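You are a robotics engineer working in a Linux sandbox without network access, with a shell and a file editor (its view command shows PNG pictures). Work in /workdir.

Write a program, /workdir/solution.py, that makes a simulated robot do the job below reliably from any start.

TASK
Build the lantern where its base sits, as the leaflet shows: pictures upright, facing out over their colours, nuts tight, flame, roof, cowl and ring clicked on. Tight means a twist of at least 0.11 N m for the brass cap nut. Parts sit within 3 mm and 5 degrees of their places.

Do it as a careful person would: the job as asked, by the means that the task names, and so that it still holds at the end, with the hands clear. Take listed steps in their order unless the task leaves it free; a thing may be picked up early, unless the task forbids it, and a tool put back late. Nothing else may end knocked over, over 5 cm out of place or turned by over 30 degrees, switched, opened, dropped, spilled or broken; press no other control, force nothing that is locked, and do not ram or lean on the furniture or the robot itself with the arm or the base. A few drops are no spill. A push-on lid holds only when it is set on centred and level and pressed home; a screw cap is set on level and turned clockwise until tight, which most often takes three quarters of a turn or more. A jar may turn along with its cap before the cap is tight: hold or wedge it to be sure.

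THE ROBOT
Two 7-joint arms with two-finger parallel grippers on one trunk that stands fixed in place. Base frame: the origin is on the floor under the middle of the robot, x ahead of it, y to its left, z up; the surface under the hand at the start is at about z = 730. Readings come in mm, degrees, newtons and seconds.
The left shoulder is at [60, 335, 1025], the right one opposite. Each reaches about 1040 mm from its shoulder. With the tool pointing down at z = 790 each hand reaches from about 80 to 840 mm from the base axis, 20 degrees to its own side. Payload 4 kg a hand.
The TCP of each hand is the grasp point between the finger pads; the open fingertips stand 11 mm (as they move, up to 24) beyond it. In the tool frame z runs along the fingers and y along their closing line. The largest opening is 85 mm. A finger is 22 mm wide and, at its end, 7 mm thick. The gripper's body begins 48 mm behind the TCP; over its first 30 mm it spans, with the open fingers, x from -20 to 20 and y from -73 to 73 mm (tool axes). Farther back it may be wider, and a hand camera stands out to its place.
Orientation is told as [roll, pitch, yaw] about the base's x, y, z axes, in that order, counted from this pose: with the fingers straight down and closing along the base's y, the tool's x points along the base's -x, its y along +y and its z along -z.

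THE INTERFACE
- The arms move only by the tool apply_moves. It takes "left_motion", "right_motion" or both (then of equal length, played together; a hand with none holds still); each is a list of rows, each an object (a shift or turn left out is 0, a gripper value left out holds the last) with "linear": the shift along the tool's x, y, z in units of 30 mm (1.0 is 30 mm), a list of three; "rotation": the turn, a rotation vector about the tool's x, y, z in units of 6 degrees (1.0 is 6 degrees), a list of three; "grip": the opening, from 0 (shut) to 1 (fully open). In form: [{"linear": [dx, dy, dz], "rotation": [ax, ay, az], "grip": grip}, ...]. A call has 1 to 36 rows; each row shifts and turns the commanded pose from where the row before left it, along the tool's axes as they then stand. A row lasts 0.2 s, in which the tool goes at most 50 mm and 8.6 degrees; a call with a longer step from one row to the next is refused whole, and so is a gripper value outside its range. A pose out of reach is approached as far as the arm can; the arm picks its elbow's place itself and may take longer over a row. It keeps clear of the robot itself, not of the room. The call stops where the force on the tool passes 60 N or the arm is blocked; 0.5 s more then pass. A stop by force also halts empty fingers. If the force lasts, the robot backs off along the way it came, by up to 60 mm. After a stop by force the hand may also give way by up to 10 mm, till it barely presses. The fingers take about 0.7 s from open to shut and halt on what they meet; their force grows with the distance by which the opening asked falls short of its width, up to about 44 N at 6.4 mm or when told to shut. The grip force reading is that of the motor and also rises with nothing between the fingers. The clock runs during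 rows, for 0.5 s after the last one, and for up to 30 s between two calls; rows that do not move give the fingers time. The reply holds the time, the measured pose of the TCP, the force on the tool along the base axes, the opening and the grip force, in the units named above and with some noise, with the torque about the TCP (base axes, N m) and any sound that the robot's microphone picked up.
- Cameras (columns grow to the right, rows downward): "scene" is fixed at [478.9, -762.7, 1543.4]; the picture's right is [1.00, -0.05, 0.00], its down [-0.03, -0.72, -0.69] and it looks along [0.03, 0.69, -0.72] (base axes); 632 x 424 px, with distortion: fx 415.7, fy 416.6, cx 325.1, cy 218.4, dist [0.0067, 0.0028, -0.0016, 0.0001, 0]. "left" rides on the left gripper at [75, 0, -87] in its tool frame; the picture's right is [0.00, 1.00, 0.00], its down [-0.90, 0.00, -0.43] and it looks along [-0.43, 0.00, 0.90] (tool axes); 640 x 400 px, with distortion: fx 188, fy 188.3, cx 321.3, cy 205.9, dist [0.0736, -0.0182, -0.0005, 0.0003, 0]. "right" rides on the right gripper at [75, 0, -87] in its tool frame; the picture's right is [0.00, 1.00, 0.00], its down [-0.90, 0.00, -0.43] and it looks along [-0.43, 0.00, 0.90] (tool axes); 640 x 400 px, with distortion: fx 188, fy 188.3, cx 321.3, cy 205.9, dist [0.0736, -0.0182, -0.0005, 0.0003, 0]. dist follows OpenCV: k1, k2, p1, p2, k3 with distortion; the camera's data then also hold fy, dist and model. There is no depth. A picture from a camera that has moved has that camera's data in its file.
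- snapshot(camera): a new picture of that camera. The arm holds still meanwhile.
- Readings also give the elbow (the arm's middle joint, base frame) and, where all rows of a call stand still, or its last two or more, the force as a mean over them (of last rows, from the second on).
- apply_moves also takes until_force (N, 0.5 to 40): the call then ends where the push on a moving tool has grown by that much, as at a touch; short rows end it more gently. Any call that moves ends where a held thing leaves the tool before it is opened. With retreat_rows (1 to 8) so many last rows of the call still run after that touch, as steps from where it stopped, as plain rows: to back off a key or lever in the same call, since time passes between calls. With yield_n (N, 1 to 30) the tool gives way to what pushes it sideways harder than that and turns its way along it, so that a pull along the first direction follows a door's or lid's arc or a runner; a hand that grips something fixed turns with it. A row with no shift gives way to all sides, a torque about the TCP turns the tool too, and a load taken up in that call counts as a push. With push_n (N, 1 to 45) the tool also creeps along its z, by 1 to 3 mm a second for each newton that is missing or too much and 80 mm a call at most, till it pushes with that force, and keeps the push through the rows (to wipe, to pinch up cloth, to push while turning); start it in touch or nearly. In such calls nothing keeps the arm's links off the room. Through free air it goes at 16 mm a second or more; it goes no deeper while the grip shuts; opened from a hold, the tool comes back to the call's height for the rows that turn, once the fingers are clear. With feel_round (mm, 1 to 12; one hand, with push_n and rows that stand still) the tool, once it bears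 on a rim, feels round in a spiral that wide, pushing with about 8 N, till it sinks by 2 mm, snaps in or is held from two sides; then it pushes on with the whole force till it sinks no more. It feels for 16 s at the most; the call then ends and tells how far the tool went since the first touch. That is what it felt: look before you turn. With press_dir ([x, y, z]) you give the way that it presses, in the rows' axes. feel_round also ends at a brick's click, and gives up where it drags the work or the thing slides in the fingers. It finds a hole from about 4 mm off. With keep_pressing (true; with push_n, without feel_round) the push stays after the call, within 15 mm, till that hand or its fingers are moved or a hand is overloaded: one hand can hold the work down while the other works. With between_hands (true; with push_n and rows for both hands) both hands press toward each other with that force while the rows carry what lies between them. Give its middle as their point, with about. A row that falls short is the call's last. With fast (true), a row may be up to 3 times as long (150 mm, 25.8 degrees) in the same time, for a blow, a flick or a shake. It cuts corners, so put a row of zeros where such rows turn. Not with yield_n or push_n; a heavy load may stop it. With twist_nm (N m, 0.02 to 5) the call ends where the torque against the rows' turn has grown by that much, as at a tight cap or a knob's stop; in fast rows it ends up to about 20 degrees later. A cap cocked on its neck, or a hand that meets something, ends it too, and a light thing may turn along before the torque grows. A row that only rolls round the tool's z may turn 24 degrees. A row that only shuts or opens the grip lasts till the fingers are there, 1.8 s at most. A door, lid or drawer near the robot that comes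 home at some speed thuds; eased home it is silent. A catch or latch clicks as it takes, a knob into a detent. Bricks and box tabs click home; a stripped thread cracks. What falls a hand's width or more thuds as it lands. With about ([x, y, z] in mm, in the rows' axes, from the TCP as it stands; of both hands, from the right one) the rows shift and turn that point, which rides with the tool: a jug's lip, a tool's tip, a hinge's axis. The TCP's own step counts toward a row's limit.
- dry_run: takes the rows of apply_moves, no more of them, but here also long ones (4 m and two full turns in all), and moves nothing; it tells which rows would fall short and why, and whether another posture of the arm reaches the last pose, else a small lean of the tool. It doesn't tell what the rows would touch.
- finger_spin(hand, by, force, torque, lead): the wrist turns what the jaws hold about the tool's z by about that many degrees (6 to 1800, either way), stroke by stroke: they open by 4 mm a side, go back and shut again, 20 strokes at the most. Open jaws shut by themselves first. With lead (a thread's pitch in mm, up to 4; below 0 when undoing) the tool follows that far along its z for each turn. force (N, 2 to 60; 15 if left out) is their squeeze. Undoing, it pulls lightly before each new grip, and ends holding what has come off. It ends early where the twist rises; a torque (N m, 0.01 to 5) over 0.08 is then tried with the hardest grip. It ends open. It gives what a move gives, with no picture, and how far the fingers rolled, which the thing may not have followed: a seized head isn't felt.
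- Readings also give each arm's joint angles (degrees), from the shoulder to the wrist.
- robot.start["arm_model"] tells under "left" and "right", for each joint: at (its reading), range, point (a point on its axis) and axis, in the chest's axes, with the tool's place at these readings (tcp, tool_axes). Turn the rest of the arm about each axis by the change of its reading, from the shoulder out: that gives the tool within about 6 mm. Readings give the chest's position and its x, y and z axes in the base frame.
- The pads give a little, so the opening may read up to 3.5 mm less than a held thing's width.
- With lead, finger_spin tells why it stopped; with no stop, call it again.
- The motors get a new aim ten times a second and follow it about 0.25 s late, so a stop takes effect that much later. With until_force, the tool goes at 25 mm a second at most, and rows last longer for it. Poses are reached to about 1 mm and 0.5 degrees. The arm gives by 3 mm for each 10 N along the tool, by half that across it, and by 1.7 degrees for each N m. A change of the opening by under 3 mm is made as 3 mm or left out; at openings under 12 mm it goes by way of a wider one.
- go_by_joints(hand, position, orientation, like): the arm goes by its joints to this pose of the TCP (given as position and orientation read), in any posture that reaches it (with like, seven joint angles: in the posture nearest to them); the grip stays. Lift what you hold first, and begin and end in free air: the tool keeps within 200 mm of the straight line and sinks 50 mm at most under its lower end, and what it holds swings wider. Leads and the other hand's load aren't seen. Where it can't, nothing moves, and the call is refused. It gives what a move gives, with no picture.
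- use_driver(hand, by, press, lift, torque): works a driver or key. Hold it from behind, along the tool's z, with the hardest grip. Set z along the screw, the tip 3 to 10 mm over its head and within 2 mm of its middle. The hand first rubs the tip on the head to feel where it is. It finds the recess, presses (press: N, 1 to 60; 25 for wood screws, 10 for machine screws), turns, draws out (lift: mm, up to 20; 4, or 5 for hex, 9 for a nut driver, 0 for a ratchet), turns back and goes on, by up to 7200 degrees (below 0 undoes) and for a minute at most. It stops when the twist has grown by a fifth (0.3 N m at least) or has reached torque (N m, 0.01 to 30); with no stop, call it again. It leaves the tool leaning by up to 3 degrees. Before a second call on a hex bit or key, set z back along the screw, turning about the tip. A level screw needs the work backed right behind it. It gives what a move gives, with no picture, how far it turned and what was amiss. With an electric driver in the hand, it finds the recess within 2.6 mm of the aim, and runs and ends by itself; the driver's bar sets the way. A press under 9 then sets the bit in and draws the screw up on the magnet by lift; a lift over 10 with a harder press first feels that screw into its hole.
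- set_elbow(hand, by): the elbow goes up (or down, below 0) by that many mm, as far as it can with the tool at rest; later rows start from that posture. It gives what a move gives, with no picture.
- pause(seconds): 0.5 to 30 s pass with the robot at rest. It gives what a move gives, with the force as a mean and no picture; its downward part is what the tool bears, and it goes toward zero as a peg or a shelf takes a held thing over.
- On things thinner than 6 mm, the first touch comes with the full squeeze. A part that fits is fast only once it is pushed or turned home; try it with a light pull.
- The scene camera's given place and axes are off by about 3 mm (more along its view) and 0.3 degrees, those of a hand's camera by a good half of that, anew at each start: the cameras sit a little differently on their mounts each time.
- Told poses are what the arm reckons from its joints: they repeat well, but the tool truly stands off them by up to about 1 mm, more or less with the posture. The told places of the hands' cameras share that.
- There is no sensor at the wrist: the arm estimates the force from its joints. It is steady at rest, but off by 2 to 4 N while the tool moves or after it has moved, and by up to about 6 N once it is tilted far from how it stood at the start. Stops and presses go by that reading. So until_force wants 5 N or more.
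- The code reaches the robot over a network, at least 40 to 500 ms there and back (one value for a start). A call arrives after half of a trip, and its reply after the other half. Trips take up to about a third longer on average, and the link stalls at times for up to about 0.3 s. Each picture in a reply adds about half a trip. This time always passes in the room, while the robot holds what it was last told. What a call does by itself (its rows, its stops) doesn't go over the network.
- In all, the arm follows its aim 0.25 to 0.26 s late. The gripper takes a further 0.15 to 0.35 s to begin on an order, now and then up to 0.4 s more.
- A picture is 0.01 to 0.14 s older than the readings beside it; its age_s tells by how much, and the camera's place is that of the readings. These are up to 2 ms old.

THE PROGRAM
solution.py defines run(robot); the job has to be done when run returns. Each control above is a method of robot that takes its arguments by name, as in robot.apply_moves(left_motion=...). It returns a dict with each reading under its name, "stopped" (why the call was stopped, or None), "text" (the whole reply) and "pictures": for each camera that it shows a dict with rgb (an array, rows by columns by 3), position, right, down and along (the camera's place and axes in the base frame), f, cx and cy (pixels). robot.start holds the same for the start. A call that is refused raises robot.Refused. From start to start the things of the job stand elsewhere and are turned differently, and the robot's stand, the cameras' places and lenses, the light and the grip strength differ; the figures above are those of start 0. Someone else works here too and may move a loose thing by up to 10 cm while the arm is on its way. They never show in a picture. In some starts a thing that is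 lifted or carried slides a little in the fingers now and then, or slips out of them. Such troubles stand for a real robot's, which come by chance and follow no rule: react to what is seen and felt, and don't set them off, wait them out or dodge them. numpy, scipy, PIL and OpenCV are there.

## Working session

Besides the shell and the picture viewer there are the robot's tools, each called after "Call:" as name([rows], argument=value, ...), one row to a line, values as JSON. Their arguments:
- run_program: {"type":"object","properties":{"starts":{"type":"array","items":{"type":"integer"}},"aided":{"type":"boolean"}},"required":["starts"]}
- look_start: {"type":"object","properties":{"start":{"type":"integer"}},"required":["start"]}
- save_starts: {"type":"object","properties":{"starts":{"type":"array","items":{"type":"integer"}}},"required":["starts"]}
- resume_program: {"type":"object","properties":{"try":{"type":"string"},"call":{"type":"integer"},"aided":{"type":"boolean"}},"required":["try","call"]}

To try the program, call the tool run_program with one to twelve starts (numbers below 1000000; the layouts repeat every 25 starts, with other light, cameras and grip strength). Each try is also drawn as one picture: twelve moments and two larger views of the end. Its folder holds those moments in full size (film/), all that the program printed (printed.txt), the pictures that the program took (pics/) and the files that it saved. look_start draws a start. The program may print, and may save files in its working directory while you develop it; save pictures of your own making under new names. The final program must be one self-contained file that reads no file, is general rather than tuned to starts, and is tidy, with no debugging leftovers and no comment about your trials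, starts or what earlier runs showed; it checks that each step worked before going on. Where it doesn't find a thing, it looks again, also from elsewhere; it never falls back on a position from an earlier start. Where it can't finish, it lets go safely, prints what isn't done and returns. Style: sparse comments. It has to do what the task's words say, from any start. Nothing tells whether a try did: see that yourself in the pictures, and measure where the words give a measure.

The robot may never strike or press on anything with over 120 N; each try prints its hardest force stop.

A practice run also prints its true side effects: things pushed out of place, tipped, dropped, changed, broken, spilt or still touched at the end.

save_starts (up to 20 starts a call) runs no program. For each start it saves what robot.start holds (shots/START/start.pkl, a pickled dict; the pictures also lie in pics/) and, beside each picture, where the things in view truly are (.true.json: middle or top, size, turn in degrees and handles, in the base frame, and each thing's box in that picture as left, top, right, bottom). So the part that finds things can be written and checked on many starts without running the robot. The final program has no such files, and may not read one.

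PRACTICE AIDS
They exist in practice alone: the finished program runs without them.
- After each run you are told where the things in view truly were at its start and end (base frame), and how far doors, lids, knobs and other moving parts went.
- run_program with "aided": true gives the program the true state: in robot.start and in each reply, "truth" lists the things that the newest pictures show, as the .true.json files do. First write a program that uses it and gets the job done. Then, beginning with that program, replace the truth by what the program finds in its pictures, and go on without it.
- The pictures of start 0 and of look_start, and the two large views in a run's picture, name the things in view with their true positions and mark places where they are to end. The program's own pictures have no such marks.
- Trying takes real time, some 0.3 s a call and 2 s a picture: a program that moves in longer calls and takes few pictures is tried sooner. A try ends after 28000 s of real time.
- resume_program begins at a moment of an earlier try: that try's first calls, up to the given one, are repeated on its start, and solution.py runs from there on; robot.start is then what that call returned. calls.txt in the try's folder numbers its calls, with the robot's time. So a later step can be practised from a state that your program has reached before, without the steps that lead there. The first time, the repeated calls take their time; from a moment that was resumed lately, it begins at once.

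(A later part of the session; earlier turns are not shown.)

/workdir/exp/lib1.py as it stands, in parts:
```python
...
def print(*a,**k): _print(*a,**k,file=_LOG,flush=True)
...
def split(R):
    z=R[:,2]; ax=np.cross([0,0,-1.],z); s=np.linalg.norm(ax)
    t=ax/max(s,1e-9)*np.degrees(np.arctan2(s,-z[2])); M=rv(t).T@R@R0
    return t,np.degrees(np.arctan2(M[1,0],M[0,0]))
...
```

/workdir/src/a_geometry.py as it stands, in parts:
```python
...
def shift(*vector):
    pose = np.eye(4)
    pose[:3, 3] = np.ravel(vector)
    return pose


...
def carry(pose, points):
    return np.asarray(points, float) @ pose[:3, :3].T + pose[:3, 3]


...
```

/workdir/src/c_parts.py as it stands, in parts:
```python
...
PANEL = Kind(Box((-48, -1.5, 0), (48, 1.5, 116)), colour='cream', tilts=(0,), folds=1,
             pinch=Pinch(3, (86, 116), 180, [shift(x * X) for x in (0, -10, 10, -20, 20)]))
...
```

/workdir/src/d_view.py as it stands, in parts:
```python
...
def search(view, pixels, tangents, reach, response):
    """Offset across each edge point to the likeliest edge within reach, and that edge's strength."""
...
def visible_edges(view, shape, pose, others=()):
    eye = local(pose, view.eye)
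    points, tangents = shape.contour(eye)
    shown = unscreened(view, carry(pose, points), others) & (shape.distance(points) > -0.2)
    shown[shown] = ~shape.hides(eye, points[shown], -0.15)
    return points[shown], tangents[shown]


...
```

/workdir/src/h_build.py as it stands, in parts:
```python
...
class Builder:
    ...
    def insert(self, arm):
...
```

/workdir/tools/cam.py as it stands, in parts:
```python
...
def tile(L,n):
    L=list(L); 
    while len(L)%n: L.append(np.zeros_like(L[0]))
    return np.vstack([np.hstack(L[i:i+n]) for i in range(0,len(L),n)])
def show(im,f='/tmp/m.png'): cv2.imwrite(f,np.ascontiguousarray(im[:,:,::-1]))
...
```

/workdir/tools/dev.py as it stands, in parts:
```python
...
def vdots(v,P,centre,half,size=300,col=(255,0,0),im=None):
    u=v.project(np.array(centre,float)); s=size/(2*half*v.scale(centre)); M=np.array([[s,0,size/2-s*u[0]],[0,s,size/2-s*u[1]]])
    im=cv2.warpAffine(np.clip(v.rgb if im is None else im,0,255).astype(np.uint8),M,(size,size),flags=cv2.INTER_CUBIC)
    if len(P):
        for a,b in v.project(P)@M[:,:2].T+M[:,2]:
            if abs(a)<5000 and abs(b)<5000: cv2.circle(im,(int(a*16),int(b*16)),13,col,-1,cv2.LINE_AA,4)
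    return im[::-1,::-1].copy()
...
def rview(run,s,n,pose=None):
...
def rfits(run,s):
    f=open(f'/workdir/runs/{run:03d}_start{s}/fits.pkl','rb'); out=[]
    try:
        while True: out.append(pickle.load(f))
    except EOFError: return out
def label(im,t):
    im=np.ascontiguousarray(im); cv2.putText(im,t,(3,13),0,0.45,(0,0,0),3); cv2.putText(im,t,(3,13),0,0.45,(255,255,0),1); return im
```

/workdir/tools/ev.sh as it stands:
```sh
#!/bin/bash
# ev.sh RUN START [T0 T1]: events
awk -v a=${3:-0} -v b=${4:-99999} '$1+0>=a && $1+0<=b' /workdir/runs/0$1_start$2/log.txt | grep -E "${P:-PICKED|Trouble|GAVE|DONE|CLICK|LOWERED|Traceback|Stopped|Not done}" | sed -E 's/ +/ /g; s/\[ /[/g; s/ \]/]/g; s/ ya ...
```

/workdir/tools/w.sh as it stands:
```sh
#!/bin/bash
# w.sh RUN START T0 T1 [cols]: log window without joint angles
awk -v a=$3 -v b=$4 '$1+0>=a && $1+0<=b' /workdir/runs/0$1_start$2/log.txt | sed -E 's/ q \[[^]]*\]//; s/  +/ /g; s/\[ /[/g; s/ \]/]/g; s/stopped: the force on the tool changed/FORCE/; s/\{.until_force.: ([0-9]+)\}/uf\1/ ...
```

```bash
cd /workdir && C=170 P="PICKED|Trouble|GAVE|DONE|LOWERED|LOCATED|MOVED|recognise|SIGHT" tools/ev.sh 16 102 640 1000 | head -50; tools/w.sh 16 102 725 745 220
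```

```text
 643.0 SIGHT post part [603.4 -29.7 922.2] t0.2@76 seat [604.8 -30. 750.5] t0.0@0 yaw -90.0/-90.0 T [0.5 -0.5 -0.2] tilt 0/0.2
 661.3 LOWERED post proud 0.6 T [0.2 0.2 -0.2] tilt 0/0.1
 664.5 DONE post  T [0.4 0.1 0.2] tilt 0/0.0
 681.8 PICKED post left cost 0.7 open 38 lean 9->9 T [1.3 0.1 0.2] tilt 0/0.0
 694.8 SIGHT post part [605.3 79.8 920.5] t0.5@163 seat [604.7 80.2 750.8] t0.0@0 yaw 0.2/0.0 T [1.2 -0. 0.5] tilt 0/0.5
 713.1 LOWERED post proud 0.0 T [1.1 -0.7 0.2] tilt 0/0.1
 715.9 DONE post  T [1.5 0.1 0.2] tilt 0/0.0
 737.2 Trouble: the flower panel slipped out.
 753.2 recognise flower panel [84, 85, 86] [664.3 214.6 796.8] score 0.42 [666.6 214.7 797.1] tilt 0 cpu 3
 753.2 recognise flower panel [85, 86, 84] [882.5 -73.1 740.3] score 0.42 [897.6 -97.7 787.8] tilt 0 cpu 3
 753.2 recognise flower panel [85, 86, 84] [891.5 -94.1 731.3] score 0.43 [908.4 -127.3 787.8] tilt 0 cpu 3
 753.2 recognise flower panel [85, 86, 84] [894.5 -121.1 731.3] score 0.43 [910.9 -131. 787.8] tilt 0 cpu 3
 753.2 recognise flower panel [85, 86, 84] [885.5 -145.1 731.3] score 0.37 [916. -138. 787.8] tilt 0 cpu 3
 753.2 recognise flower panel [86, 84, 85] [681.5 196.9 740.3] score 0.22 [655.6 217.2 796.7] tilt 0 cpu 3
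 753.2 recognise flower panel [85, 86, 84] [879.5 -127.1 740.3] score 0.40 [936.9 -163.8 787.9] tilt 0 cpu 3
 753.2 recognise flower panel [85, 86, 84] [888.5 19.9 740.3] score 0.32 [872.4 -52.2 787.8] tilt 0 cpu 3
 753.2 recognise flower panel [86, 84, 85] [687.5 109.9 740.3] score 0.21 [690.1 130.5 816.9] tilt 0 cpu 6
 800.3 recognise flower panel [87, 88, 89] [908.4 -127.3 787.8] score 0.18 [907.8 -152.8 787.9] tilt 1 cpu 3
 800.3 recognise flower panel [88, 89, 87] [870.5 -94.1 740.3] score 0.37 [862.7 -49.8 796.6] tilt 1 cpu 6
 800.3 recognise flower panel [88, 87, 89] [876.5 -64.1 740.3] score 0.37 [863.7 2.5 796.7] tilt 1 cpu 7
 800.3 recognise flower panel [89, 88, 87] [879.5 58.9 740.3] score 0.30 [890.2 13.8 787.7] tilt 1 cpu 3
 800.3 recognise flower panel [88, 87, 89] [882.5 -49.1 731.3] score 0.35 [864.9 -1.7 787.9] tilt 1 cpu 3
 800.3 recognise flower panel [89, 88, 87] [882.5 -28.1 731.3] score 0.37 [864.1 -10.3 788.] tilt 1 cpu 3
 800.3 recognise flower panel [89, 88, 87] [885.5 79.9 731.3] score 0.31 [890.2 11.5 787.9] tilt 0 cpu 3
 800.3 recognise flower panel [87, 89, 88] [801.5 -82.1 740.3] score 0.31 [805.4 -79.5 796.7] tilt 1 cpu 9
 800.3 recognise flower panel [87, 88, 89] [798.5 -238.1 731.3] score 0.15 [751.7 -269. 796.8] tilt 0 cpu 8
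 991.9 GAVE UP flower panel the flower panel is nowhere in sight
 726.9 l move 17 [664.6 214.3 894.2] [0.2 9.1 -89.9] F [-0.1 1.1 1.9] g 20.7 0.0
 726.9 fit PANEL [83] sup 0.81 d [-0.4 -0.4 0.] rot [0. 0.2 -0.1] -> [664.1 214.6 738.8] t0.2@-11 off
 728.0 l pick 2 [665.6 214.3 877.1] [0.1 9.1 -89.9] F [0.6 0.1 1.3] g 20.7 0.1
 729.5 l pick 4 uf7 [665.3 214. 852.] [0.1 9.1 -89.9] F [-1.7 0.5 2.2] g 20.7 0.2
 730.3 l pick 1 [665. 214.1 848.7] [0.1 9.1 -89.9] F [1.2 1.4 -0.2] g 20.7 0.0
 731.3 l pick 2 [665. 213.1 848.5] [-0.3 9.3 -90.] F [0.3 1.2 1.1] g 20.7 0.1
 732.3 l pick 2 [663.8 213.3 847.5] [-0.6 8.9 -90.1] F [-0.4 0.3 0.5] g 20.7 0.1
 733.2 l pick 2 [664.4 213.9 848.5] [0.1 9.1 -90.4] F [0.1 1.2 0.2] g 20.7 0.0
 734.2 l pick 2 [664.3 212.7 848.] [0. 8.6 -89.9] F [0.8 0. 0.4] g 20.7 0.1
 735.6 l pick 1 [664.3 212.8 847.7] [0. 8.6 -89.9] F [0.8 0. 0.4] g 2.7 45.1
 737.2 l lift 5 [664.5 212.7 892.6] [0. 8.7 -89.9] F [0.8 0.6 -0.4] g 0.0 40.8 stopped in row 5 (left hand): the held thing left the tool; the commanded pose is now the measured one
 737.2 Trouble: the flower panel slipped out.
 740.9 l move 15 [449.3 525.7 999.7] [0.2 -0.2 179.9] F [1.1 1.3 -0.1] g 0.0 40.8
```

```bash
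cd /workdir && cat tools/sv.py tools/dev.py; ls runs/016_start102
```

```text
"""sv.py RUN START:VIEW[:KIND] ... : the fit that used this view, drawn in all its views"""
import sys; sys.path.insert(0,'/workdir/tools')
from dev import *
run=int(sys.argv[1]); L=[]; size=int(os.environ.get('S',300))
for a in sys.argv[2:]:
    s,n,*k=a.split(':'); s,n=int(s),int(n)
    kind,vs,p0,(pose,sup),tag=[f for f in rfits(run,s) if n in [m for m,_ in f[1]] and (not k or f[0]==k[0])][-1]
    for m,vp in vs:
        v=rview(run,s,m,vp); K=KINDS[kind]; c=carry(pose,K.centre); half=K.radius*1.5
        if 'sight' in tag and K.radius>60: c=carry(pose,(0,0,0 if not k else 120)); half=32 if K is POST else 80
        L.append(label(vdots(v,carry(pose,visible_edges(v,K,pose)[0]),c,half,size),f'{s}:{m} {kind} {sup:.2f}'))
show(tile(L,int(os.environ.get('N',4))))
import sys,glob; sys.path.insert(0,'/workdir/tools')
from cam import pk,tile,show,crop,proj,start,ortho,onz,tri
import pickle,os
try: os.remove('/tmp/m.png')
except OSError: pass
for f in sorted(glob.glob('/workdir/src/*.py')): exec(compile(open(f).read(),f,'exec'))
np.set_printoptions(precision=2,suppress=True,linewidth=150)
from cal0 import adj
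CAL=pickle.load(open('/workdir/tools/cal_start0.pkl','rb'))
def pic0(run,n):
    p=pk(run,n)
    if 'pictures' in p: side,p=list(p['pictures'].items())[0]; p['side']=side
    return adj(p,CAL[p['side']])
def dots(p,P,centre,half,size=450,col=(255,0,0)):
    im,M=crop(p,centre,half,size); im=im.copy()
    if len(P):
        for u,v in proj(p,P)@M[:,:2].T+M[:,2]:
            if abs(u)<5000 and abs(v)<5000: cv2.circle(im,(int(u*16),int(v*16)),14,col,-1,cv2.LINE_AA,4)
    return im[::-1,::-1].copy()
def vis(p,shape,pose):
    eye=local(pose,p['position']); P,T=shape.contour(eye); k=~shape.hides(eye,P,-0.15)
    return carry(pose,P[k]),T[k]@pose[:3,:3].T
def rpy(pos,o):
    T=shift(pos); T[:3,:3]=Rotation.from_euler('xyz',o,degrees=True).as_matrix(); return T@DOWN
class FakeArm:
    def __init__(s): s.bias=np.zeros(3); s.mount=np.eye(4)
Y0={1:-100,23:-100,7:-50,8:-50,2:50,4:50,5:50,9:50,19:100,22:100}
SURV=[1,2,4,5,6,8,9,10,12,19,22,23]
def mkview(p,arms):
    if p['side']=='scene': v=View(p)
    else:
        a=arms[p['side']]; a.pose=shift(p['tool'][0]+a.bias); a.pose[:3,:3]=p['tool'][1]; a.gap=p['gap']; v=View(p,a)
    v.truth=p.get('truth'); return v
def survey(s):
    arms={'left':FakeArm(),'right':FakeArm()}; V={}
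    for f in sorted(glob.glob(f'/workdir/runs/01[02]_start{s}/*.pkl')): V[f.split('/')[-1][:-4]]=mkview(pickle.load(open(f,'rb')),arms)
    return arms,V
def vdots(v,P,centre,half,size=300,col=(255,0,0),im=None):
    u=v.project(np.array(centre,float)); s=size/(2*half*v.scale(centre)); M=np.array([[s,0,size/2-s*u[0]],[0,s,size/2-s*u[1]]])
    im=cv2.warpAffine(np.clip(v.rgb if im is None else im,0,255).astype(np.uint8),M,(size,size),flags=cv2.INTER_CUBIC)
    if len(P):
        for a,b in v.project(P)@M[:,:2].T+M[:,2]:
            if abs(a)<5000 and abs(b)<5000: cv2.circle(im,(int(a*16),int(b*16)),13,col,-1,cv2.LINE_AA,4)
    return im[::-1,::-1].copy()
def vdraw(v,shape,pose,size=300,half=None,**k):
    return vdots(v,carry(pose,visible_edges(v,shape,pose,**k)[0]),carry(pose,shape.centre),half or shape.radius*1.5,size)
def calibrated(s):
    arms,V=survey(s); site=shift(660,-25+Y0.get(s,0),759)
    for side,a in arms.items():
        a.mount,a.site,a.sup=calibrate([v for n,v in V.items() if n[:2]=='c'+side[0]],site@nudge(np.array([1.5,-1.5,0,0,0,1]))); a.bias=site[:3,3]-a.site[:3,3]
    return arms,V,site
def truths(V):
    out={}
    for v in V.values():
        for t in v.truth or []:
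            if not any(k[0]==t['name'] and norm(np.subtract(k[1],t['centre']))<12 for k in out): out[t['name'],tuple(t['centre'])]=t
    return list(out.values())
NAMES={'cup':CUP,'body':BODY,'battery':BATTERY,'flame':FLAME,'cowl':COWL,'ring':RING,'nut':NUT,'roof':ROOF}
def mkscene(s):
    arms,V,site=calibrated(s); sc=Scene(site); hv=[v for v in V.values() if v.arm]
    P=carry(site,plane(BOARD_LOW,BOARD_HIGH,10,BOARD).reshape(-1,3))
    for a in arms.values(): a.grey=np.median(np.vstack([sample(v.tint,v.project(P))[v.shows(P)] for v in hv if v.arm is a]),0)
    sc.sort_panels(hv)
    return arms,V,hv,sc
KINDS={k:v for k,v in globals().items() if isinstance(v,Kind)}
def rview(run,s,n,pose=None):
    d=pickle.load(open(f'/workdir/runs/{run:03d}_start{s}/v/{n}.pkl','rb')); a=FakeArm()
    a.pose,a.gap,a.bias,a.mount,a.grey,a.side=d['pose'],d['gap'],d['bias'],d['mount'],d['grey'],d['side']
    if 'survey' in d['tag']:
        fs=sorted(glob.glob(f'/workdir/runs/{run:03d}_start{s}/v/*.pkl'),key=lambda f:int(f.split('/')[-1][:-4]))
        e=next(e for e in (pickle.load(open(f,'rb')) for f in fs[n:]) if e['side']==a.side and 'survey' not in e['tag'])
        a.pose=shift(e['bias']-a.bias)@a.pose; a.bias,a.mount,a.grey=e['bias'],e['mount'],e['grey']; d['site']=e['site']
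    p=dict(d['picture']); p['rgb']=cv2.imdecode(p['rgb'],1); v=View(p,a); v.d=d; v.n=n; v.truth=d['truth']
    if pose is not None: v.offset=pose[:3,3]-v.pose[:3,3]
    return v
def rscene(v):
    sc=Scene(v.d['site'])
    for p,a,b in zip(sc.parts,v.d['poses'],v.d['seats']): p.pose,p.seat=a,b
    return sc
def rfits(run,s):
    f=open(f'/workdir/runs/{run:03d}_start{s}/fits.pkl','rb'); out=[]
    try:
        while True: out.append(pickle.load(f))
    except EOFError: return out
def label(im,t):
    im=np.ascontiguousarray(im); cv2.putText(im,t,(3,13),0,0.45,(0,0,0),3); cv2.putText(im,t,(3,13),0,0.45,(255,255,0),1); return im
calls.txt
film.png
fits.pkl
found.pkl
log.txt
printed.txt
solution.py
v
```

```bash
cd /workdir && cat > tools/pv.py <<'E'
"""pv.py RUN START VIEW ... : plain pictures"""
import sys; sys.path.insert(0,'/workdir/tools')
from dev import *
run,s=int(sys.argv[1]),int(sys.argv[2]); L=[]
for n in sys.argv[3:]:
    v=rview(run,s,int(n)); L.append(label(v.rgb.astype(np.uint8)[::-1,::-1],n))
    if os.environ.get('T'):
        for t in v.truth or []:
            if os.environ['T'] in t['name']: print(n,{k:t[k] for k in t if k in('name','centre','tilt','yaw')})
show(tile(L,int(os.environ.get('N',2))))
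E
T=flower python tools/pv.py 16 102 83 84 85 86
```

```text
83 {'name': 'flower panel', 'centre': [665.0, 215.0, 797.0], 'yaw': -90.0, 'tilt': 0}
84 {'name': 'flower panel', 'centre': [665.0, 215.0, 797.0], 'yaw': -90.0, 'tilt': 0}
85 {'name': 'flower panel', 'centre': [665.0, 215.0, 797.0], 'yaw': -90.0, 'tilt': 0}
86 {'name': 'flower panel', 'centre': [665.0, 215.0, 797.0], 'yaw': -90.0, 'tilt': 0}
```

View /tmp/m.png

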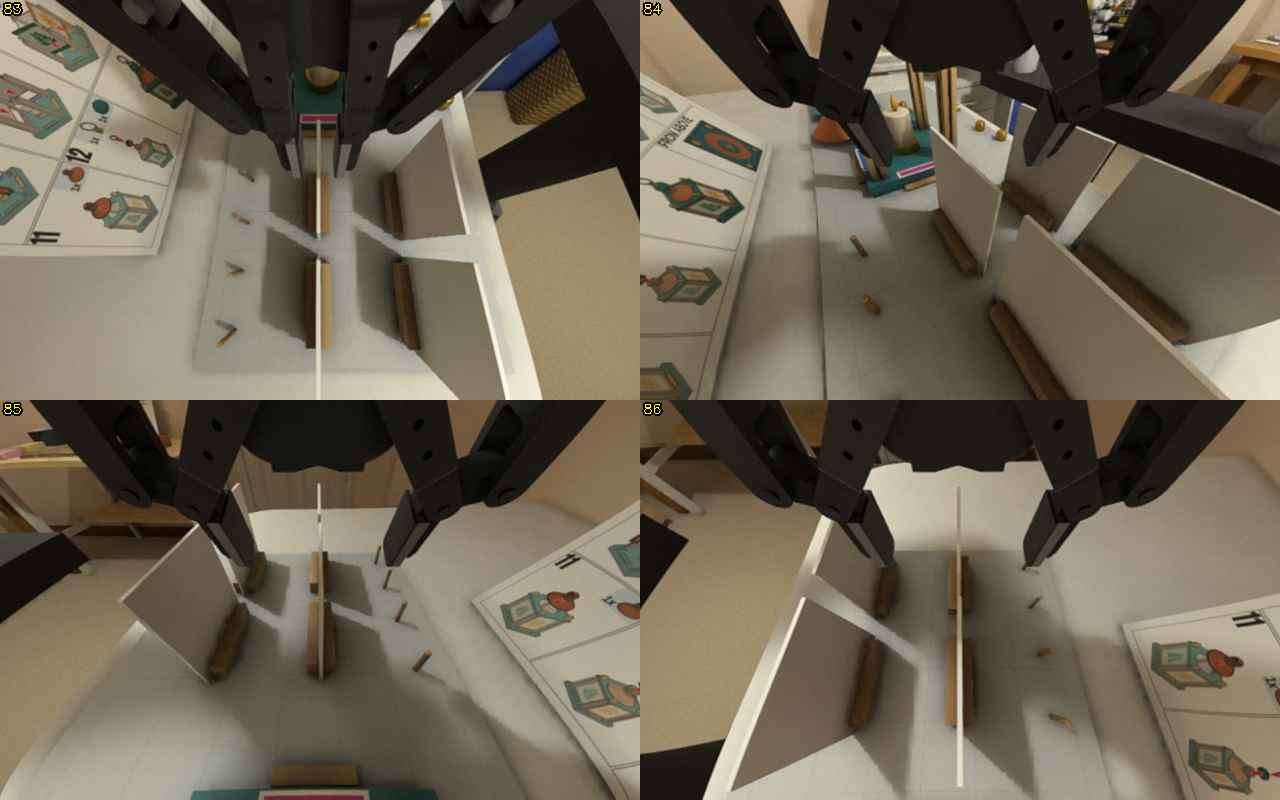

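```bash
cd /workdir && for d in runs/01[3456]_start*; do [ -f $d/log.txt ] || continue; awk -v d=${d#runs/} '/PICKED|set_gap|take_hold/{} /left the tool|slipped out/{ if ($0 ~ /Trouble/) {print d, prev1; print "      ", $0; want=1} } {if ($0 !~ /Trouble/) prev1=substr($0,1,75)} want && /LOCATED|GAVE/ {print "      ", substr($0,1,130); want=0}' $d/log.txt; done | sed -E 's/ +/ /g' | cut -c1-140
```

```text
013_start0 2794.5 l pick 5 [755.7 130.9 903. ] [ 0.3 30.4 -178.8] F [-0.1 1.
 2794.5 Trouble: the post slipped out.
 2794.5 GAVE UP post the post could not be fitted
015_start10 2004.3 l move 10 [602. 30. 943.3] [ 0.3 0. 110.4] F [ 0.4 0.1 
 2004.3 Trouble: the cap nut slipped out.
 2048.0 LOCATED cap nut [434.1 -25.2 740.4] cpu 9 TRUE-est [ 0.9 0.2 -0.4] tilt 85/88.2 yaw -66.0
015_start21 1587.5 l lift 5 [506.3 75.1 809.8] [ -0.1 -0.4 -176.5] F [ 0.1 1.
 1587.5 Trouble: the cap nut slipped out.
 1605.9 LOCATED cap nut [506.2 81.9 749.5] cpu 2 TRUE-est [-0.2 0.1 -0.5] tilt 0/0.2 yaw -103.0
015_start21 2096.1 r lift 5 [ 567.2 -326.6 828.4] [ 0.2 -17.6 177.5] F [ 1.3 -0.
 2096.1 Trouble: the ring slipped out.
 2110.8 LOCATED ring [ 563.8 -326.9 766. ] cpu 2 
015_start9 949.1 r move 15 [ 713.9 -315. 929.2] [ -0.2 9.3 -180. ] F [1.7 
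 949.1 Trouble: the top frame slipped out.
 1909.3 GAVE UP top frame the top frame could not be fitted
015_start9 2746.5 r move 24 [ 622.6 -278.8 803.3] [ 0.8 63. -89.2] F [0.1 1. 
 2746.5 Trouble: the cap nut slipped out.
 2772.4 LOCATED cap nut [ 613.6 -273. 750.2] cpu 7 TRUE-est [-0.6 0. -1.2] tilt 87/89.4 yaw -3.0
016_start102 737.2 l lift 5 [664.5 212.7 892.6] [ 0. 8.7 -89.9] F [ 0.8 0.6 -
 737.2 Trouble: the flower panel slipped out.
 991.9 GAVE UP flower panel the flower panel is nowhere in sight
016_start105 182.4 r lift 5 [626.5 -89.3 810.4] [ -0.2 9.1 -120.6] F [-0.4 1.
 182.4 Trouble: the candle cup slipped out.
 202.3 LOCATED candle cup [625.6 -89.5 751.2] cpu 2 TRUE-est [ 0.4 0.5 -1.2] tilt 0/0.3 yaw -179.0
016_start108 1538.8 r move 14 [575. 60.9 946.2] [ -0.3 16.5 -98.9] F [1.6 1.8 1.
 1538.8 Trouble: the cap nut slipped out.
 1586.3 LOCATED cap nut [537. 54.6 750.5] cpu 13 TRUE-est [-0. 0.4 -1.5] tilt 87/86.5 yaw 163.0
016_start112 2134.4 r put_down 8 {'until_force': 7} [ 562.2 -317.6 767.7] [ 0. 45
 2134.4 Trouble: the cap nut slipped out.
 2192.9 LOCATED cap nut [ 516.7 -324.8 749.9] cpu 11 TRUE-est [ 0.3 -0.2 -0.9] tilt 87/88.4 yaw -116.0
016_start112 2809.3 r move 15 [ 660.2 -29.4 1033.7] [ 0. -26.7 89.7] F [2.2 2. 
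 2809.3 Trouble: the ring slipped out.
 2863.8 LOCATED ring [ 652.7 -171.3 746.3] cpu 14 
016_start118 2238.8 l move 9 [513.4 71.2 920.1] [-0.2 -0.4 99.5] F [-3.6 1.6 1.8
 2238.8 Trouble: the cap nut slipped out.
 2287.4 LOCATED cap nut [552.4 76.8 748.9] cpu 14 TRUE-est [0.6 0.2 0.1] tilt 180/179.7 yaw -53.0
016_start121 1087.4 l lift 5 [560.3 168.1 892.3] [ 0.4 17.9 89.9] F [-0.8 2.3 -0.6
 1087.4 Trouble: the sun panel slipped out.
 1104.3 LOCATED sun panel [558.2 161.6 796.6] cpu 4 TRUE-est [1.8 1.4 0.4] tilt 0/1.1 yaw -90.0
016_start121 1245.1 l lift 5 [664.2 281.7 893.3] [ 0.3 -9.3 -89.8] F [ 0.9 0.8 -
 1245.1 Trouble: the leaf panel slipped out.
 1261.4 LOCATED leaf panel [663.6 278. 796.7] cpu 7 TRUE-est [1.4 1. 0.3] tilt 0/1.2 yaw -90.0
016_start123 832.5 l lift 5 [664.7 183.3 891.4] [ 0.2 -26.8 -90. ] F [ 0.4 -1.5 -
 832.5 Trouble: the leaf panel slipped out.
 846.5 LOCATED leaf panel [665.5 179.4 796.7] cpu 7 TRUE-est [-0.5 -0.4 0.3] tilt 0/0.5 yaw -90.0
016_start123 974.6 r lift 5 [ 482.5 -308.1 806.7] [ -0.3 -9.2 145.5] F [0.3 1.7 
 974.6 Trouble: the cap nut slipped out.
 989.1 LOCATED cap nut [ 479.9 -310.9 749.1] cpu 1 TRUE-est [ 0.1 0.9 -0.1] tilt 0/0.4 yaw 82.0
016_start124 759.8 l move 16 [ 706.3 214.3 1040.5] [ -0.2 9.4 179.4] F [-1.1 -2
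 759.8 Trouble: the post slipped out.
 839.3 LOCATED post [732.9 183.9 749.3] cpu 65 TRUE-est [ 0.1 1.1 -0.3] tilt 90/89.9 yaw -166.0
```

```bash
cd /workdir && M=1 tools/w.sh 16 105 835 930 210 | grep -v "^ *[0-9.]* fit" | head -70
```

```text
 835.8 l lower 19 uf7 [714.6 27.7 880.6] [-0.1 -23. -90.4] F [-0.9 0.2 0.1] M [0.06, -0.18, -0.02] g 2.8 30.6
 838.1 l lower 9 uf7 [714.8 26.8 873.] [0.1 -22.8 -90.5] F [-1.7 0. 4.3] M [0.22, -0.18, -0.11] g 2.8 31.1
 838.1 LOWERED wave panel proud 1.2 TRUE-est [0.4 0.7 -0.9] tilt 0/0.2 yaw 90.0
 840.2 l release 1 [714.8 27.1 873.1] [0. -22.9 -90.5] F [-1.2 0.1 0.6] M [0.07, -0.22, -0.12] g 12.8 0.0
 841.8 l release 5 [713.6 27. 914.4] [0. -22.8 -90.5] F [-1.5 -0.6 0.7] M [0.19, -0.19, -0.16] g 12.8 0.1
 841.8 DONE wave panel real 1264 TRUE-est [-1. -1.2 0.3] tilt 0/0.0 yaw 90.0
 847.0 r move 21 [446.4 -524.9 998.2] [-0.2 -0.1 179.9] F [0.8 1.4 1.] M [-0.27, 0.14, -0.08] g 85.2 0.1
 853.1 l move 27 [560.5 215.7 892.3] [0.1 18.1 90.] F [-1.3 0.4 0.2] M [0.04, -0.16, 0.17] g 20.8 0.0
 854.2 l pick 2 [560. 216.2 874.9] [0.1 18.1 90.] F [-2.1 0.1 -0.5] M [-0.01, -0.27, -0.03] g 20.8 0.1
 855.8 l pick 4 uf7 [561. 216.4 850.7] [0.1 18.1 90.] F [-2.2 -1. 1.2] M [0.28, -0.28, -0.02] g 20.8 0.0
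 856.6 l pick 1 [560.7 216.5 847.3] [0.1 18.1 90.] F [-1.4 -0.6 0.3] M [0.24, -0.07, -0.14] g 20.8 0.2
 857.5 l pick 2 [560. 217.2 847.2] [0.1 18.1 90.] F [-1.3 -0.3 0.2] M [0.12, -0.16, -0.04] g 20.8 0.1
 858.9 l pick 1 [560.5 217.6 847.3] [-0.4 18.1 89.8] F [-2.2 -0.3 0.1] M [0.01, -0.25, -0.07] g 2.8 31.2
 860.5 l lift 5 [560.4 217.3 893.1] [-0.5 18. 89.8] F [-1.4 0. -0.8] M [0.03, -0.13, -0.13] g 2.8 30.7
 860.5 PICKED sun panel left cost 1.3 open 21 lean 18->18 TRUE-est [-0.8 0.4 0.5] tilt 0/0.5 yaw -90.0
 865.2 l move 20 [657. -31.3 1010.7] [0.1 18.1 -179.8] F [-0.7 -0.2 -0.4] M [0.01, -0.06, -0.08] g 2.8 30.0
 869.5 r post_helper 18 [612.5 -112.2 899.2] [-0.5 60.2 -120.2] F [0.5 -0.7 0.3] M [0.08, 0.2, 0.44] g 85.2 0.0
 870.3 l sight 1 [657.1 -31. 1010.2] [0. 18.1 -179.8] F [-0.5 0.1 -0.8] M [-0.04, -0.07, -0.16] g 2.8 30.6
 871.0 l sight 1 [657.1 -31.1 1010.2] [0. 18.1 -179.8] F [-0.5 0. -0.7] M [-0.02, -0.09, -0.15] g 2.8 30.7
 871.0 held PANEL [95, 96] sup 0.56 d [0.7 -0.8 9.4] rot [-0.7 -1. -0.] off [0.7 0.4 0.1] [0.2 0.3 0.3] cpu 2
 871.0 SIGHT sun panel part [660.6 -31.8 910.9] t1.3@148 seat [659.1 -31.1 758.5] t0.0@0 yaw -179.8/179.5 TRUE-est [1.5 0.1 -12.9] tilt 1/1.3 yaw 0.0
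 876.1 l insert 7 uf7 [657. -31.7 988.7] [-0.6 17.5 179.6] F [-0.5 -0.2 1.6] M [-0.1, -0.11, -0.12] g 2.8 31.0 stopped in row 7 (left hand): the force on the tool changed by as much as was asked; the commanded 
 877.9 l insert 7 uf7 [657.6 -31.7 989.] [-0.5 17.2 179.3] F [-1.6 0.4 1.6] M [0.02, -0.26, -0.04] g 2.8 31.0 stopped in row 6 (left hand): the force on the tool changed by as much as was asked; the commanded p
 878.9 l insert 2 [657.1 -32.3 988.2] [-0.7 18.1 179.3] F [-3.2 1.1 11.9] M [0.03, -0.51, -0.1] g 2.8 30.9
 879.8 l insert 2 [655.8 -31.9 987.] [-0.4 17.3 179.4] F [-6.7 0.9 21.3] M [0.24, -0.52, -0.15] g 2.8 30.6
 880.8 MOVED candle cup [660.0, 23.0, 762.0] [662.0, 23.0, 768.0] 5 install/insert
 880.8 MOVED candle body [660.0, 23.0, 775.0] [664.0, 23.0, 781.0] 5 install/insert
 880.8 MOVED battery [660.0, 23.0, 784.0] [665.0, 23.0, 790.0] 5 install/insert
 880.8 MOVED grooved post [604.0, 79.0, 814.0] [612.0, 79.0, 824.0] 5 install/insert
 880.8 MOVED grooved post [604.0, -31.0, 814.0] [611.0, -31.0, 824.0] 5 install/insert
 880.8 MOVED grooved post [715.0, 78.0, 814.0] [721.0, 78.0, 815.0] 5 install/insert
 880.8 MOVED grooved post [715.0, -32.0, 814.0] [721.0, -32.0, 815.0] 5 install/insert
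 880.8 MOVED wave panel [715.0, 23.0, 817.0] [722.0, 23.0, 818.0] 5 install/insert
 880.8 MOVED flower panel [660.0, 79.0, 817.0] [667.0, 79.0, 823.0] 5 install/insert
 880.8 MOVED flame top [660.0, 23.0, 819.0] [668.0, 23.0, 824.0] 5 install/insert
 880.8 l insert 2 [655.8 -32.7 978.2] [-0.6 17. 179.4] F [-8.4 -0.2 22.6] M [0.11, -0.36, -0.01] g 3.2 30.6
 881.8 l insert 2 [657.1 -32.5 978.5] [-0.5 16.7 179.5] F [-9.1 -1. 22.] M [0.1, -0.4, 0.0] g 3.2 31.0
 883.8 l lower 17 uf7 [654.3 -33. 978.6] [-0.7 16.6 179.4] F [-4.2 0.3 3.6] M [0.12, 0.12, -0.05] g 2.8 30.7 stopped in row 7 (left hand): the force on the tool changed by as much as was asked; the commanded po
 885.9 l lower 17 uf7 [653.1 -33.2 978.5] [-0.7 16.5 179.4] F [-5. 0.9 2.8] M [0.12, 0.18, -0.22] g 2.8 30.3 stopped in row 8 (left hand): the force on the tool changed by as much as was asked; the commanded po
 888.0 l lower 17 uf7 [653.4 -33.2 978.5] [-0.7 16.4 179.4] F [-5.3 1.2 3.3] M [0.01, 0.08, -0.07] g 2.8 31.4 stopped in row 8 (left hand): the force on the tool changed by as much as was asked; the commanded p
 888.0 LOWERED sun panel proud 120.6 TRUE-est [7.4 0.8 -11.2] tilt 11/0.6 yaw 0.0
 889.0 l insert 2 uf12 [654.1 -32.8 982.7] [-0.6 16.2 179.4] F [-3.5 0.1 -0.8] M [0.07, 0.31, -0.25] g 2.8 30.9
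 889.7 l sight 1 [654.1 -32.8 982.7] [-0.6 16.2 179.4] F [-3.3 0.1 -1.] M [0.05, 0.29, -0.25] g 2.8 30.5
 889.7 held PANEL [97, 98] sup 0.59 d [16.3 0.1 1.1] rot [0.4 -11.3 0.1] off [0.1 0.5 -0.1] [-0.2 -0.6 0.1] cpu 4
 889.7 SIGHT sun panel part [670.6 -32.4 884.5] t10.5@-178 seat [660.2 -31.2 758.8] t0.0@0 yaw 179.6/179.9 TRUE-est [1.9 0.7 -11.5] tilt 11/10.5 yaw 0.0
 895.4 MOVED candle cup [663.0, 23.0, 766.0] [662.0, 23.0, 762.0] 0 install/insert
 895.4 MOVED candle body [664.0, 23.0, 779.0] [662.0, 23.0, 775.0] 0 install/insert
 895.4 MOVED grooved post [610.0, 78.0, 820.0] [606.0, 78.0, 814.0] 0 install/insert
 895.4 MOVED grooved post [610.0, -31.0, 820.0] [606.0, -31.0, 814.0] 0 install/insert
 895.4 MOVED grooved post [720.0, 79.0, 815.0] [716.0, 79.0, 814.0] 0 install/insert
 895.4 MOVED grooved post [720.0, -31.0, 815.0] [716.0, -31.0, 814.0] 0 install/insert
 895.4 MOVED flower panel [666.0, 79.0, 821.0] [662.0, 79.0, 817.0] 0 install/insert
 895.4 MOVED flame top [666.0, 23.0, 822.0] [662.0, 23.0, 819.0] 0 install/insert
 895.4 l insert 3 uf7 [658.9 -32.2 984.1] [-0.1 9.8 179.7] F [-2. -0.1 2.6] M [-0.11, 0.04, -0.15] g 2.8 31.1 stopped in row 3 (left hand): the force on the tool changed by as much as was asked; the commanded p
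 897.2 l insert 5 uf7 [662.8 -31.3 986.2] [0.2 7.7 179.9] F [-1.2 -0.6 1.1] M [0.01, -0.1, -0.19] g 2.8 30.7 stopped in row 5 (left hand): the force on the tool changed by as much as was asked; the commanded po
 899.0 l insert 5 uf7 [663.6 -32. 986.8] [-0.1 6.7 -179.9] F [0. 0.1 -0.1] M [0.12, -0.15, -0.05] g 2.8 30.8 stopped in row 5 (left hand): the force on the tool changed by as much as was asked; the commanded po
 900.9 l insert 6 uf7 [663.4 -32.1 987.2] [0.1 6. 179.7] F [-0.1 0. 0.5] M [-0.11, -0.09, -0.12] g 2.8 30.8 stopped in row 6 (left hand): the force on the tool changed by as much as was asked; the commanded pos
 901.9 l insert 2 [662.6 -32.1 986.9] [-0.2 6.4 179.7] F [-0.6 0.6 8.5] M [-0.1, -0.42, -0.21] g 2.8 30.9
 902.9 l insert 2 [660.6 -31.8 984.9] [0. 5.7 179.8] F [-3.1 0.4 14.6] M [-0.09, -0.5, -0.1] g 2.8 30.7
 903.8 l insert 2 [658.8 -31.8 982.5] [0. 5.4 179.7] F [-8.6 1.1 21.3] M [-0.09, -0.24, 0.0] g 2.8 30.7
 904.8 MOVED candle cup [662.0, 23.0, 762.0] [663.0, 23.0, 768.0] 4 install/insert
 904.8 MOVED candle body [662.0, 23.0, 775.0] [665.0, 23.0, 780.0] 4 install/insert
 904.8 MOVED battery [663.0, 23.0, 784.0] [667.0, 23.0, 789.0] 4 install/insert
 904.8 MOVED grooved post [606.0, 78.0, 814.0] [612.0, 78.0, 824.0] 4 install/insert
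 904.8 MOVED grooved post [607.0, -31.0, 814.0] [613.0, -31.0, 824.0] 4 install/insert
 904.8 MOVED grooved post [716.0, 79.0, 814.0] [722.0, 79.0, 815.0] 5 install/insert
 904.8 MOVED grooved post [717.0, -31.0, 814.0] [722.0, -31.0, 815.0] 5 install/insert
 904.8 MOVED wave panel [717.0, 24.0, 817.0] [723.0, 24.0, 818.0] 5 install/insert
 904.8 MOVED flower panel [662.0, 79.0, 817.0] [668.0, 79.0, 822.0] 4 install/insert
 904.8 MOVED flame top [662.0, 23.0, 819.0] [668.0, 23.0, 824.0] 4 install/insert
```

```bash
cd /workdir && cat > /tmp/a.py <<'E'
import sys; sys.path.insert(0,'/workdir/tools')
from dev import *
run,s,n=16,105,95
kind,vs,p0,(pose,sup),tag=[f for f in rfits(run,s) if n in [m for m,_ in f[1]] and f[0]=='PANEL'][-1]
L=[]
for m,vp in vs:
    v=rview(run,s,m,vp)
    for P in (pose,shift(1.5,0,-12.9)@pose):
        L.append(vdots(v,carry(P,visible_edges(v,PANEL,P)[0]),carry(pose,PANEL.centre),110,500))
show(tile(L,2))
E
python /tmp/a.py
```

```text
(no output)
```

View /tmp/m.png

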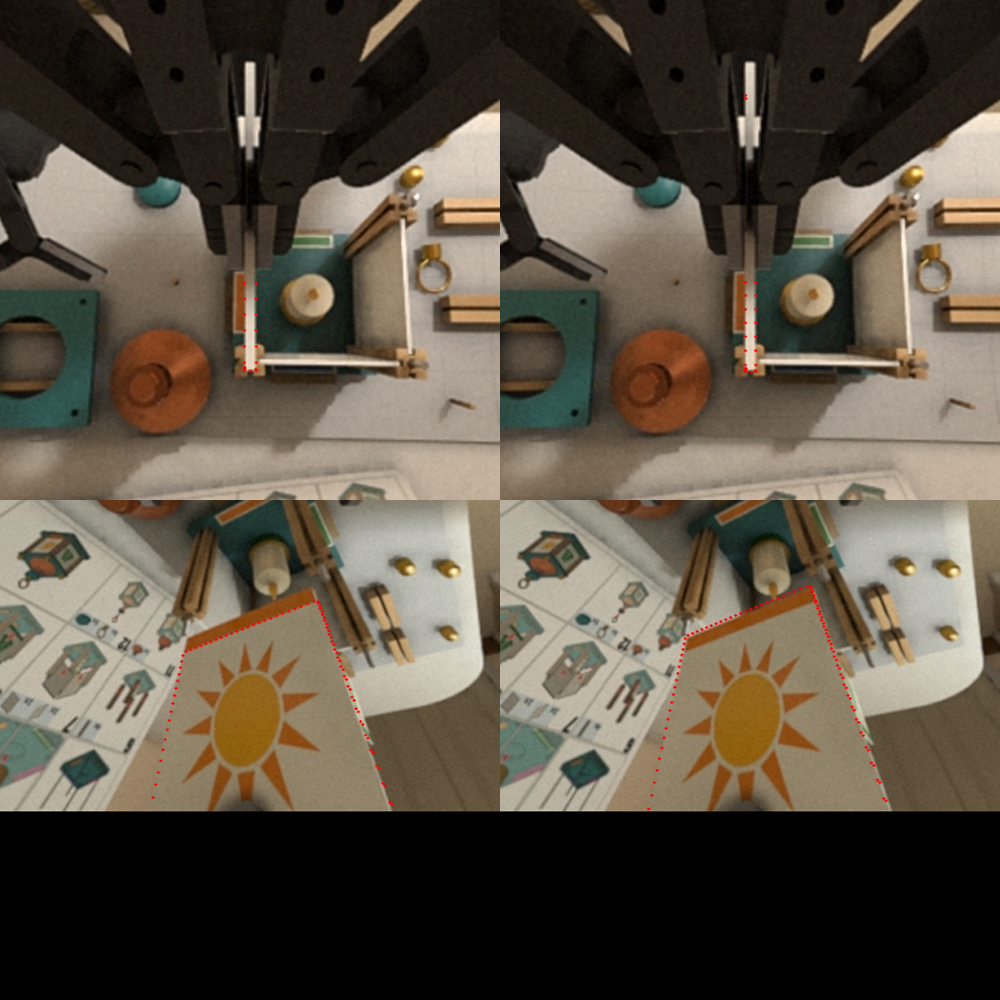

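```bash
cd /workdir && cat > /tmp/a.py <<'E'
import glob,re,numpy as np
n=0
for f in sorted(glob.glob('/workdir/runs/01[456]_start*/log.txt')):
    L=open(f).read().split('\n'); n+=sum('PICKED' in l for l in L)
    for i,l in enumerate(L):
        if 'slipped out' in l:
            j=max(k for k in range(i) if re.search(r' [lr] pick 1 ',L[k]))
            pos=lambda s: np.array(re.search(r'\[([^\]]*)\]',s.split('}')[-1]).group(1).split(),float)
            m=re.search(r'stopped in row (\d+)',L[i-1])
            print(f.split('/')[-2],l.split('the ')[1][:12],'dt %.1f'%(float(l.split()[0])-float(L[j].split()[0])),(pos(L[i-1])-pos(L[j])).round(),L[i-1].split()[2:4],m and m.group(1))
print(n)
E
python /tmp/a.py; C=170 P="PICKED|Trouble|GAVE|DONE|LOWERED|LOCATED|MOVED|recognise|SIGHT" tools/ev.sh 16 124 740 900 | head -30; tools/w.sh 16 124 755 790 200; cat tools/pl.py tools/why.py
```

```text
015_start10 cap nut slip dt 4.3 [102.  54. 180.] ['move', '10'] 9
015_start21 cap nut slip dt 1.8 [ 0. -0. 45.] ['lift', '5'] 5
015_start21 ring slipped dt 1.9 [-0.  0. 45.] ['lift', '5'] 5
015_start9 top frame sl dt 3.3 [ -1.   0. 162.] ['move', '15'] 4
015_start9 cap nut slip dt 7.1 [ 196. -507.   46.] ['move', '24'] 23
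016_start102 flower panel dt 1.6 [ 0. -0. 45.] ['lift', '5'] 5
016_start105 candle cup s dt 1.5 [-0.  0. 37.] ['lift', '5'] 5
016_start108 cap nut slip dt 3.8 [ 85. -51. 180.] ['move', '14'] 8
016_start112 cap nut slip dt 9.6 [53.  9.  3.] ['put_down', '8'] 8
016_start112 ring slipped dt 5.8 [128. 284. 250.] ['move', '15'] 15
016_start118 cap nut slip dt 3.1 [  1.  -0. 157.] ['move', '9'] 4
016_start121 sun panel sl dt 2.0 [ 0.  0. 46.] ['lift', '5'] 5
016_start121 leaf panel s dt 1.9 [-1.  0. 46.] ['lift', '5'] 5
016_start123 leaf panel s dt 1.7 [-0.  0. 45.] ['lift', '5'] 5
016_start123 cap nut slip dt 1.5 [-1.  0. 42.] ['lift', '5'] 5
016_start124 post slipped dt 3.6 [-52. -94. 182.] ['move', '16'] 8
613
 740.0 DONE post  T [1.5 1.5 0.7] tilt 0/0.0
 757.8 PICKED post left cost 0.7 open 38 lean 9->9 T [0.5 1. 0.4] tilt 0/0.1
 759.8 MOVED grooved post [761.0, 309.0, 847.0] [733.0, 261.0, 802.0] 1 install/insert/move
 759.8 Trouble: the post slipped out.
 771.2 MOVED grooved post [734.0, 260.0, 802.0] [733.0, 185.0, 749.0] 90 install/locate/inspect/move
 782.6 recognise post [84, 85, 86] [708.5 214.5 801.4] score 0.31 [728.7 189.2 748.2] tilt 90 cpu 3
 782.6 recognise post [84, 85, 86] [708.5 214.5 801.4] {'thorough': True} score 0.31 [728.8 190.3 771.1] tilt 65 cpu 9
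 782.6 recognise post [85, 86, 84] [399.6 79.5 739.3] score 0.38 [397.5 99.1 792.3] tilt 0 cpu 6
 782.6 recognise post [84, 86, 85] [735.6 127.5 748.3] score 0.54 [732.9 180.5 747.9] tilt 90 cpu 6
 782.6 recognise post [85, 84, 86] [738.6 247.5 739.3] score 0.50 [733. 193.3 747.9] tilt 90 cpu 6
 782.6 recognise post [85, 84, 86] [735.6 217.5 748.3] score 0.56 [732.9 184.2 747.9] tilt 90 cpu 6
 782.6 recognise post [84, 86, 85] [888.6 121.5 739.3] score 0.26 [851.4 172. 739.3] tilt 90 cpu 3
 782.6 recognise post [84, 86, 85] [402.6 373.5 748.3] score 0.18 [357.1 379.2 802.5] tilt 5 cpu 5
 782.6 recognise post [85, 86, 84] [807.6 274.5 748.3] score 0.23 [809.1 240.7 748.2] tilt 90 cpu 6
 782.6 recognise post [85, 86, 84] [813.6 244.5 739.3] score 0.33 [863.8 235.5 792.3] tilt 2 cpu 6
 839.3 recognise post [87, 88, 89] [732.9 184.2 747.9] score 0.77 [732.9 183.9 749.3] tilt 90 cpu 6
 839.3 LOCATED post [732.9 183.9 749.3] cpu 65 T [0.1 1.1 -0.3] tilt 90/89.9
 839.3 Trouble: the post cannot be reached.
 871.5 recognise post [90, 91, 92] [732.9 183.9 749.3] score 0.77 [732.8 183.6 749.4] tilt 90 cpu 6
 871.5 LOCATED post [732.8 183.6 749.4] cpu 7 T [0.2 1.4 -0.4] tilt 90/90.0
 871.5 Trouble: the post cannot be reached.
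 755.0 l pick 2 [757.8 308.6 858.8] [0. 9.1 179.5] F [-1. -1.2 3.] g 38.1 0.1
 756.2 l pick 1 [757.8 308.5 858.8] [0. 9.1 179.5] F [-1. -1.3 3.] g 20.0 39.7
 757.8 l lift 5 [758.6 308. 904.1] [0. 9.1 179.5] F [0.6 -0.4 -0.7] g 20.0 39.7
 757.8 PICKED post left cost 0.7 open 38 lean 9->9 TRUE-est [0.5 1. 0.4] tilt 0/0.1 yaw -90.0
 759.8 MOVED grooved post [761.0, 309.0, 847.0] [733.0, 261.0, 802.0] 1 install/insert/move
 759.8 l move 16 [706.3 214.3 1040.5] [-0.2 9.4 179.4] F [-1.1 -2.5 2.] g 0.0 31.7 heard: thud stopped in row 8 (left hand): the held thing left the tool; the commanded pose is now the measured one
 759.8 Trouble: the post slipped out.
 763.5 l move 15 [449.2 524.9 999.8] [0.1 -0.1 -179.9] F [-0.6 -0.8 1.7] g 0.0 31.4
 767.8 l move 17 [662.6 293.7 849.8] [0.1 20. 120.3] F [0.6 -1.3 1.1] g 85.1 0.0
 771.2 MOVED grooved post [734.0, 260.0, 802.0] [733.0, 185.0, 749.0] 90 install/locate/inspect/move
 771.2 l move 12 [708. 171.8 904.1] [-0.2 -20.1 90.1] F [0. -0.1 0.8] g 85.1 0.1
 775.7 l move 17 [449.6 525.1 999.5] [-0.1 0. 179.9] F [0.8 -2.7 1.5] g 85.1 0.1
 782.6 r move 30 [616.3 212.7 841.7] [0.3 19.4 180.] F [0.8 2.7 -0.5] g 84.8 0.0
 782.6 recognise post [84, 85, 86] [708.5 214.5 801.4] score 0.31 [728.7 189.2 748.2] tilt 90 cpu 3
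 782.6 recognise post [84, 85, 86] [708.5 214.5 801.4] {'thorough': True} score 0.31 [728.8 190.3 771.1] tilt 65 cpu 9
 782.6 recognise post [85, 86, 84] [399.6 79.5 739.3] score 0.38 [397.5 99.1 792.3] tilt 0 cpu 6
 782.6 recognise post [84, 86, 85] [735.6 127.5 748.3] score 0.54 [732.9 180.5 747.9] tilt 90 cpu 6
 782.6 recognise post [85, 84, 86] [738.6 247.5 739.3] score 0.50 [733. 193.3 747.9] tilt 90 cpu 6
 782.6 recognise post [85, 84, 86] [735.6 217.5 748.3] score 0.56 [732.9 184.2 747.9] tilt 90 cpu 6
 782.6 recognise post [84, 86, 85] [888.6 121.5 739.3] score 0.26 [851.4 172. 739.3] tilt 90 cpu 3
 782.6 recognise post [84, 86, 85] [402.6 373.5 748.3] score 0.18 [357.1 379.2 802.5] tilt 5 cpu 5
 782.6 recognise post [85, 86, 84] [807.6 274.5 748.3] score 0.23 [809.1 240.7 748.2] tilt 90 cpu 6
 782.6 recognise post [85, 86, 84] [813.6 244.5 739.3] score 0.33 [863.8 235.5 792.3] tilt 2 cpu 6
"""pl.py STARTS: for each loose part the cheapest first transfer at stages 0, 4, 8 and when due"""
import sys,time; sys.path.insert(0,'/workdir/tools')
from fake import *
def setup(s):
    b=Builder(Robot(s)); sc=b.scene=Scene(shift(660,-25+Y0.get(s,0),759)); poses=pickle.load(open(f'/workdir/tools/found{s}.pkl','rb'))
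    for p,q in zip(sc.parts,poses):
        p.pose=q; sc.depth=max(sc.depth,local(sc.site,p.centre)[0]+p.shape.radius+20 if p.shape.radius<40 else 0)
    for p,k in zip(sc.parts[8:12],(2,1,0,3)): p.pose=poses[sc.parts.index(p)]=sc.site@RACKS[k]
    return b,sc,poses
def stage(sc,poses,k):
    for i,p in enumerate(sc.parts): p.pose=p.seat if i<k else poses[i]
def one(b,p):
    t=b.plan(p)
    if t: return t,'S%.1f'%t.cost
    t=plan_detour(b.arms,p,Space(b.scene,b.scene.known(p)))
    return t,('%s%.1f(%d)'%('U' if t.goal[2,2]>.9 else 'L',t.cost,t.width) if t else '--')
if __name__=='__main__':
  for s in map(int,sys.argv[1:]):
    b,sc,poses=setup(s); out=''; t0=time.time()
    for i,p in enumerate(sc.parts):
        stage(sc,poses,i); t,txt=one(b,p)
        if not t or t.cost>5.5:
            early=[]
            for k in (0,4,8):
                if k<i and len(p.shape.tilts)>1: stage(sc,poses,k); early.append(one(b,p)[1])
            out+=' | %s%s %s: %s'%(p.name.split()[-1],np.round(local(sc.site,p.centre)[:2]).astype(int),' '.join(early),txt)
        elif txt[0]=='L':
            for _ in range(3):
                if t and txt.split()[-1][0]!='S': p.pose=t.goal; p.detours+=1; t,x=one(b,p); txt+=' '+x
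            if 'L' in txt[1:] or '--' in txt: out+=' | %s chain %s'%(p.name,txt)
    print(s,int(time.time()-t0),out,flush=True)
"""why.py START PART STAGE [CHAIN]"""
import sys; sys.path.insert(0,'/workdir/tools')
from pl import *
s,i,k,*c=map(int,sys.argv[1:]); b,sc,poses=setup(s); stage(sc,poses,k)
p=sc.parts[i] if i>=0 else max(sc.parts[13:17],key=lambda p:p.centre[0] if i==-1 else -p.pose[2,2])
for _ in range(sum(c)): p.pose=one(b,p)[0].goal
print(p.name,p.centre,p.pose[:3,2]); sp=Space(sc,sc.known(p)); R=[]
for pinch in [p.shape.pinch] if p.pose[2,2]>.7 else p.shape.pinches_lying:
    for t in possible_grips(sc,b.arms,p,pinch,3,(lambda P,a:P[...,2]) if c else (lambda P,a:P[...,2]*0+9)):
        T=p.pose@t.grip
        if c and t.grip[2,2]>-.4: continue
        H=hand_shape(round(t.width+9)); P=local(T,sp.points); d=np.array([x.distance(P) for x in H.solids]); a,j=np.unravel_index(d.argmin(),d.shape)
        R.append((-min(d.min(),8)+min(t.cost,12)/3,'%s w%d cost %.1f lean %2.0f cam@%4.0f post %s room %.1f/%.1f solid %d at %s'%(t.arm.side[0],t.width,t.cost,angle(T[:3,2],-Z),bearing(T[:3,0]),np.round(t.arm.posture(T)),d.min(),sp.passage(t.width+9,[T]+[t.arm.eased(withdrawn(T,d)) for d in (12,28,45)]),a,np.round(local(sc.site,sp.points[j])))))
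print(len(R))
for r in sorted(R)[:int(os.environ.get('N',4))]: print('  ',r[1])
```

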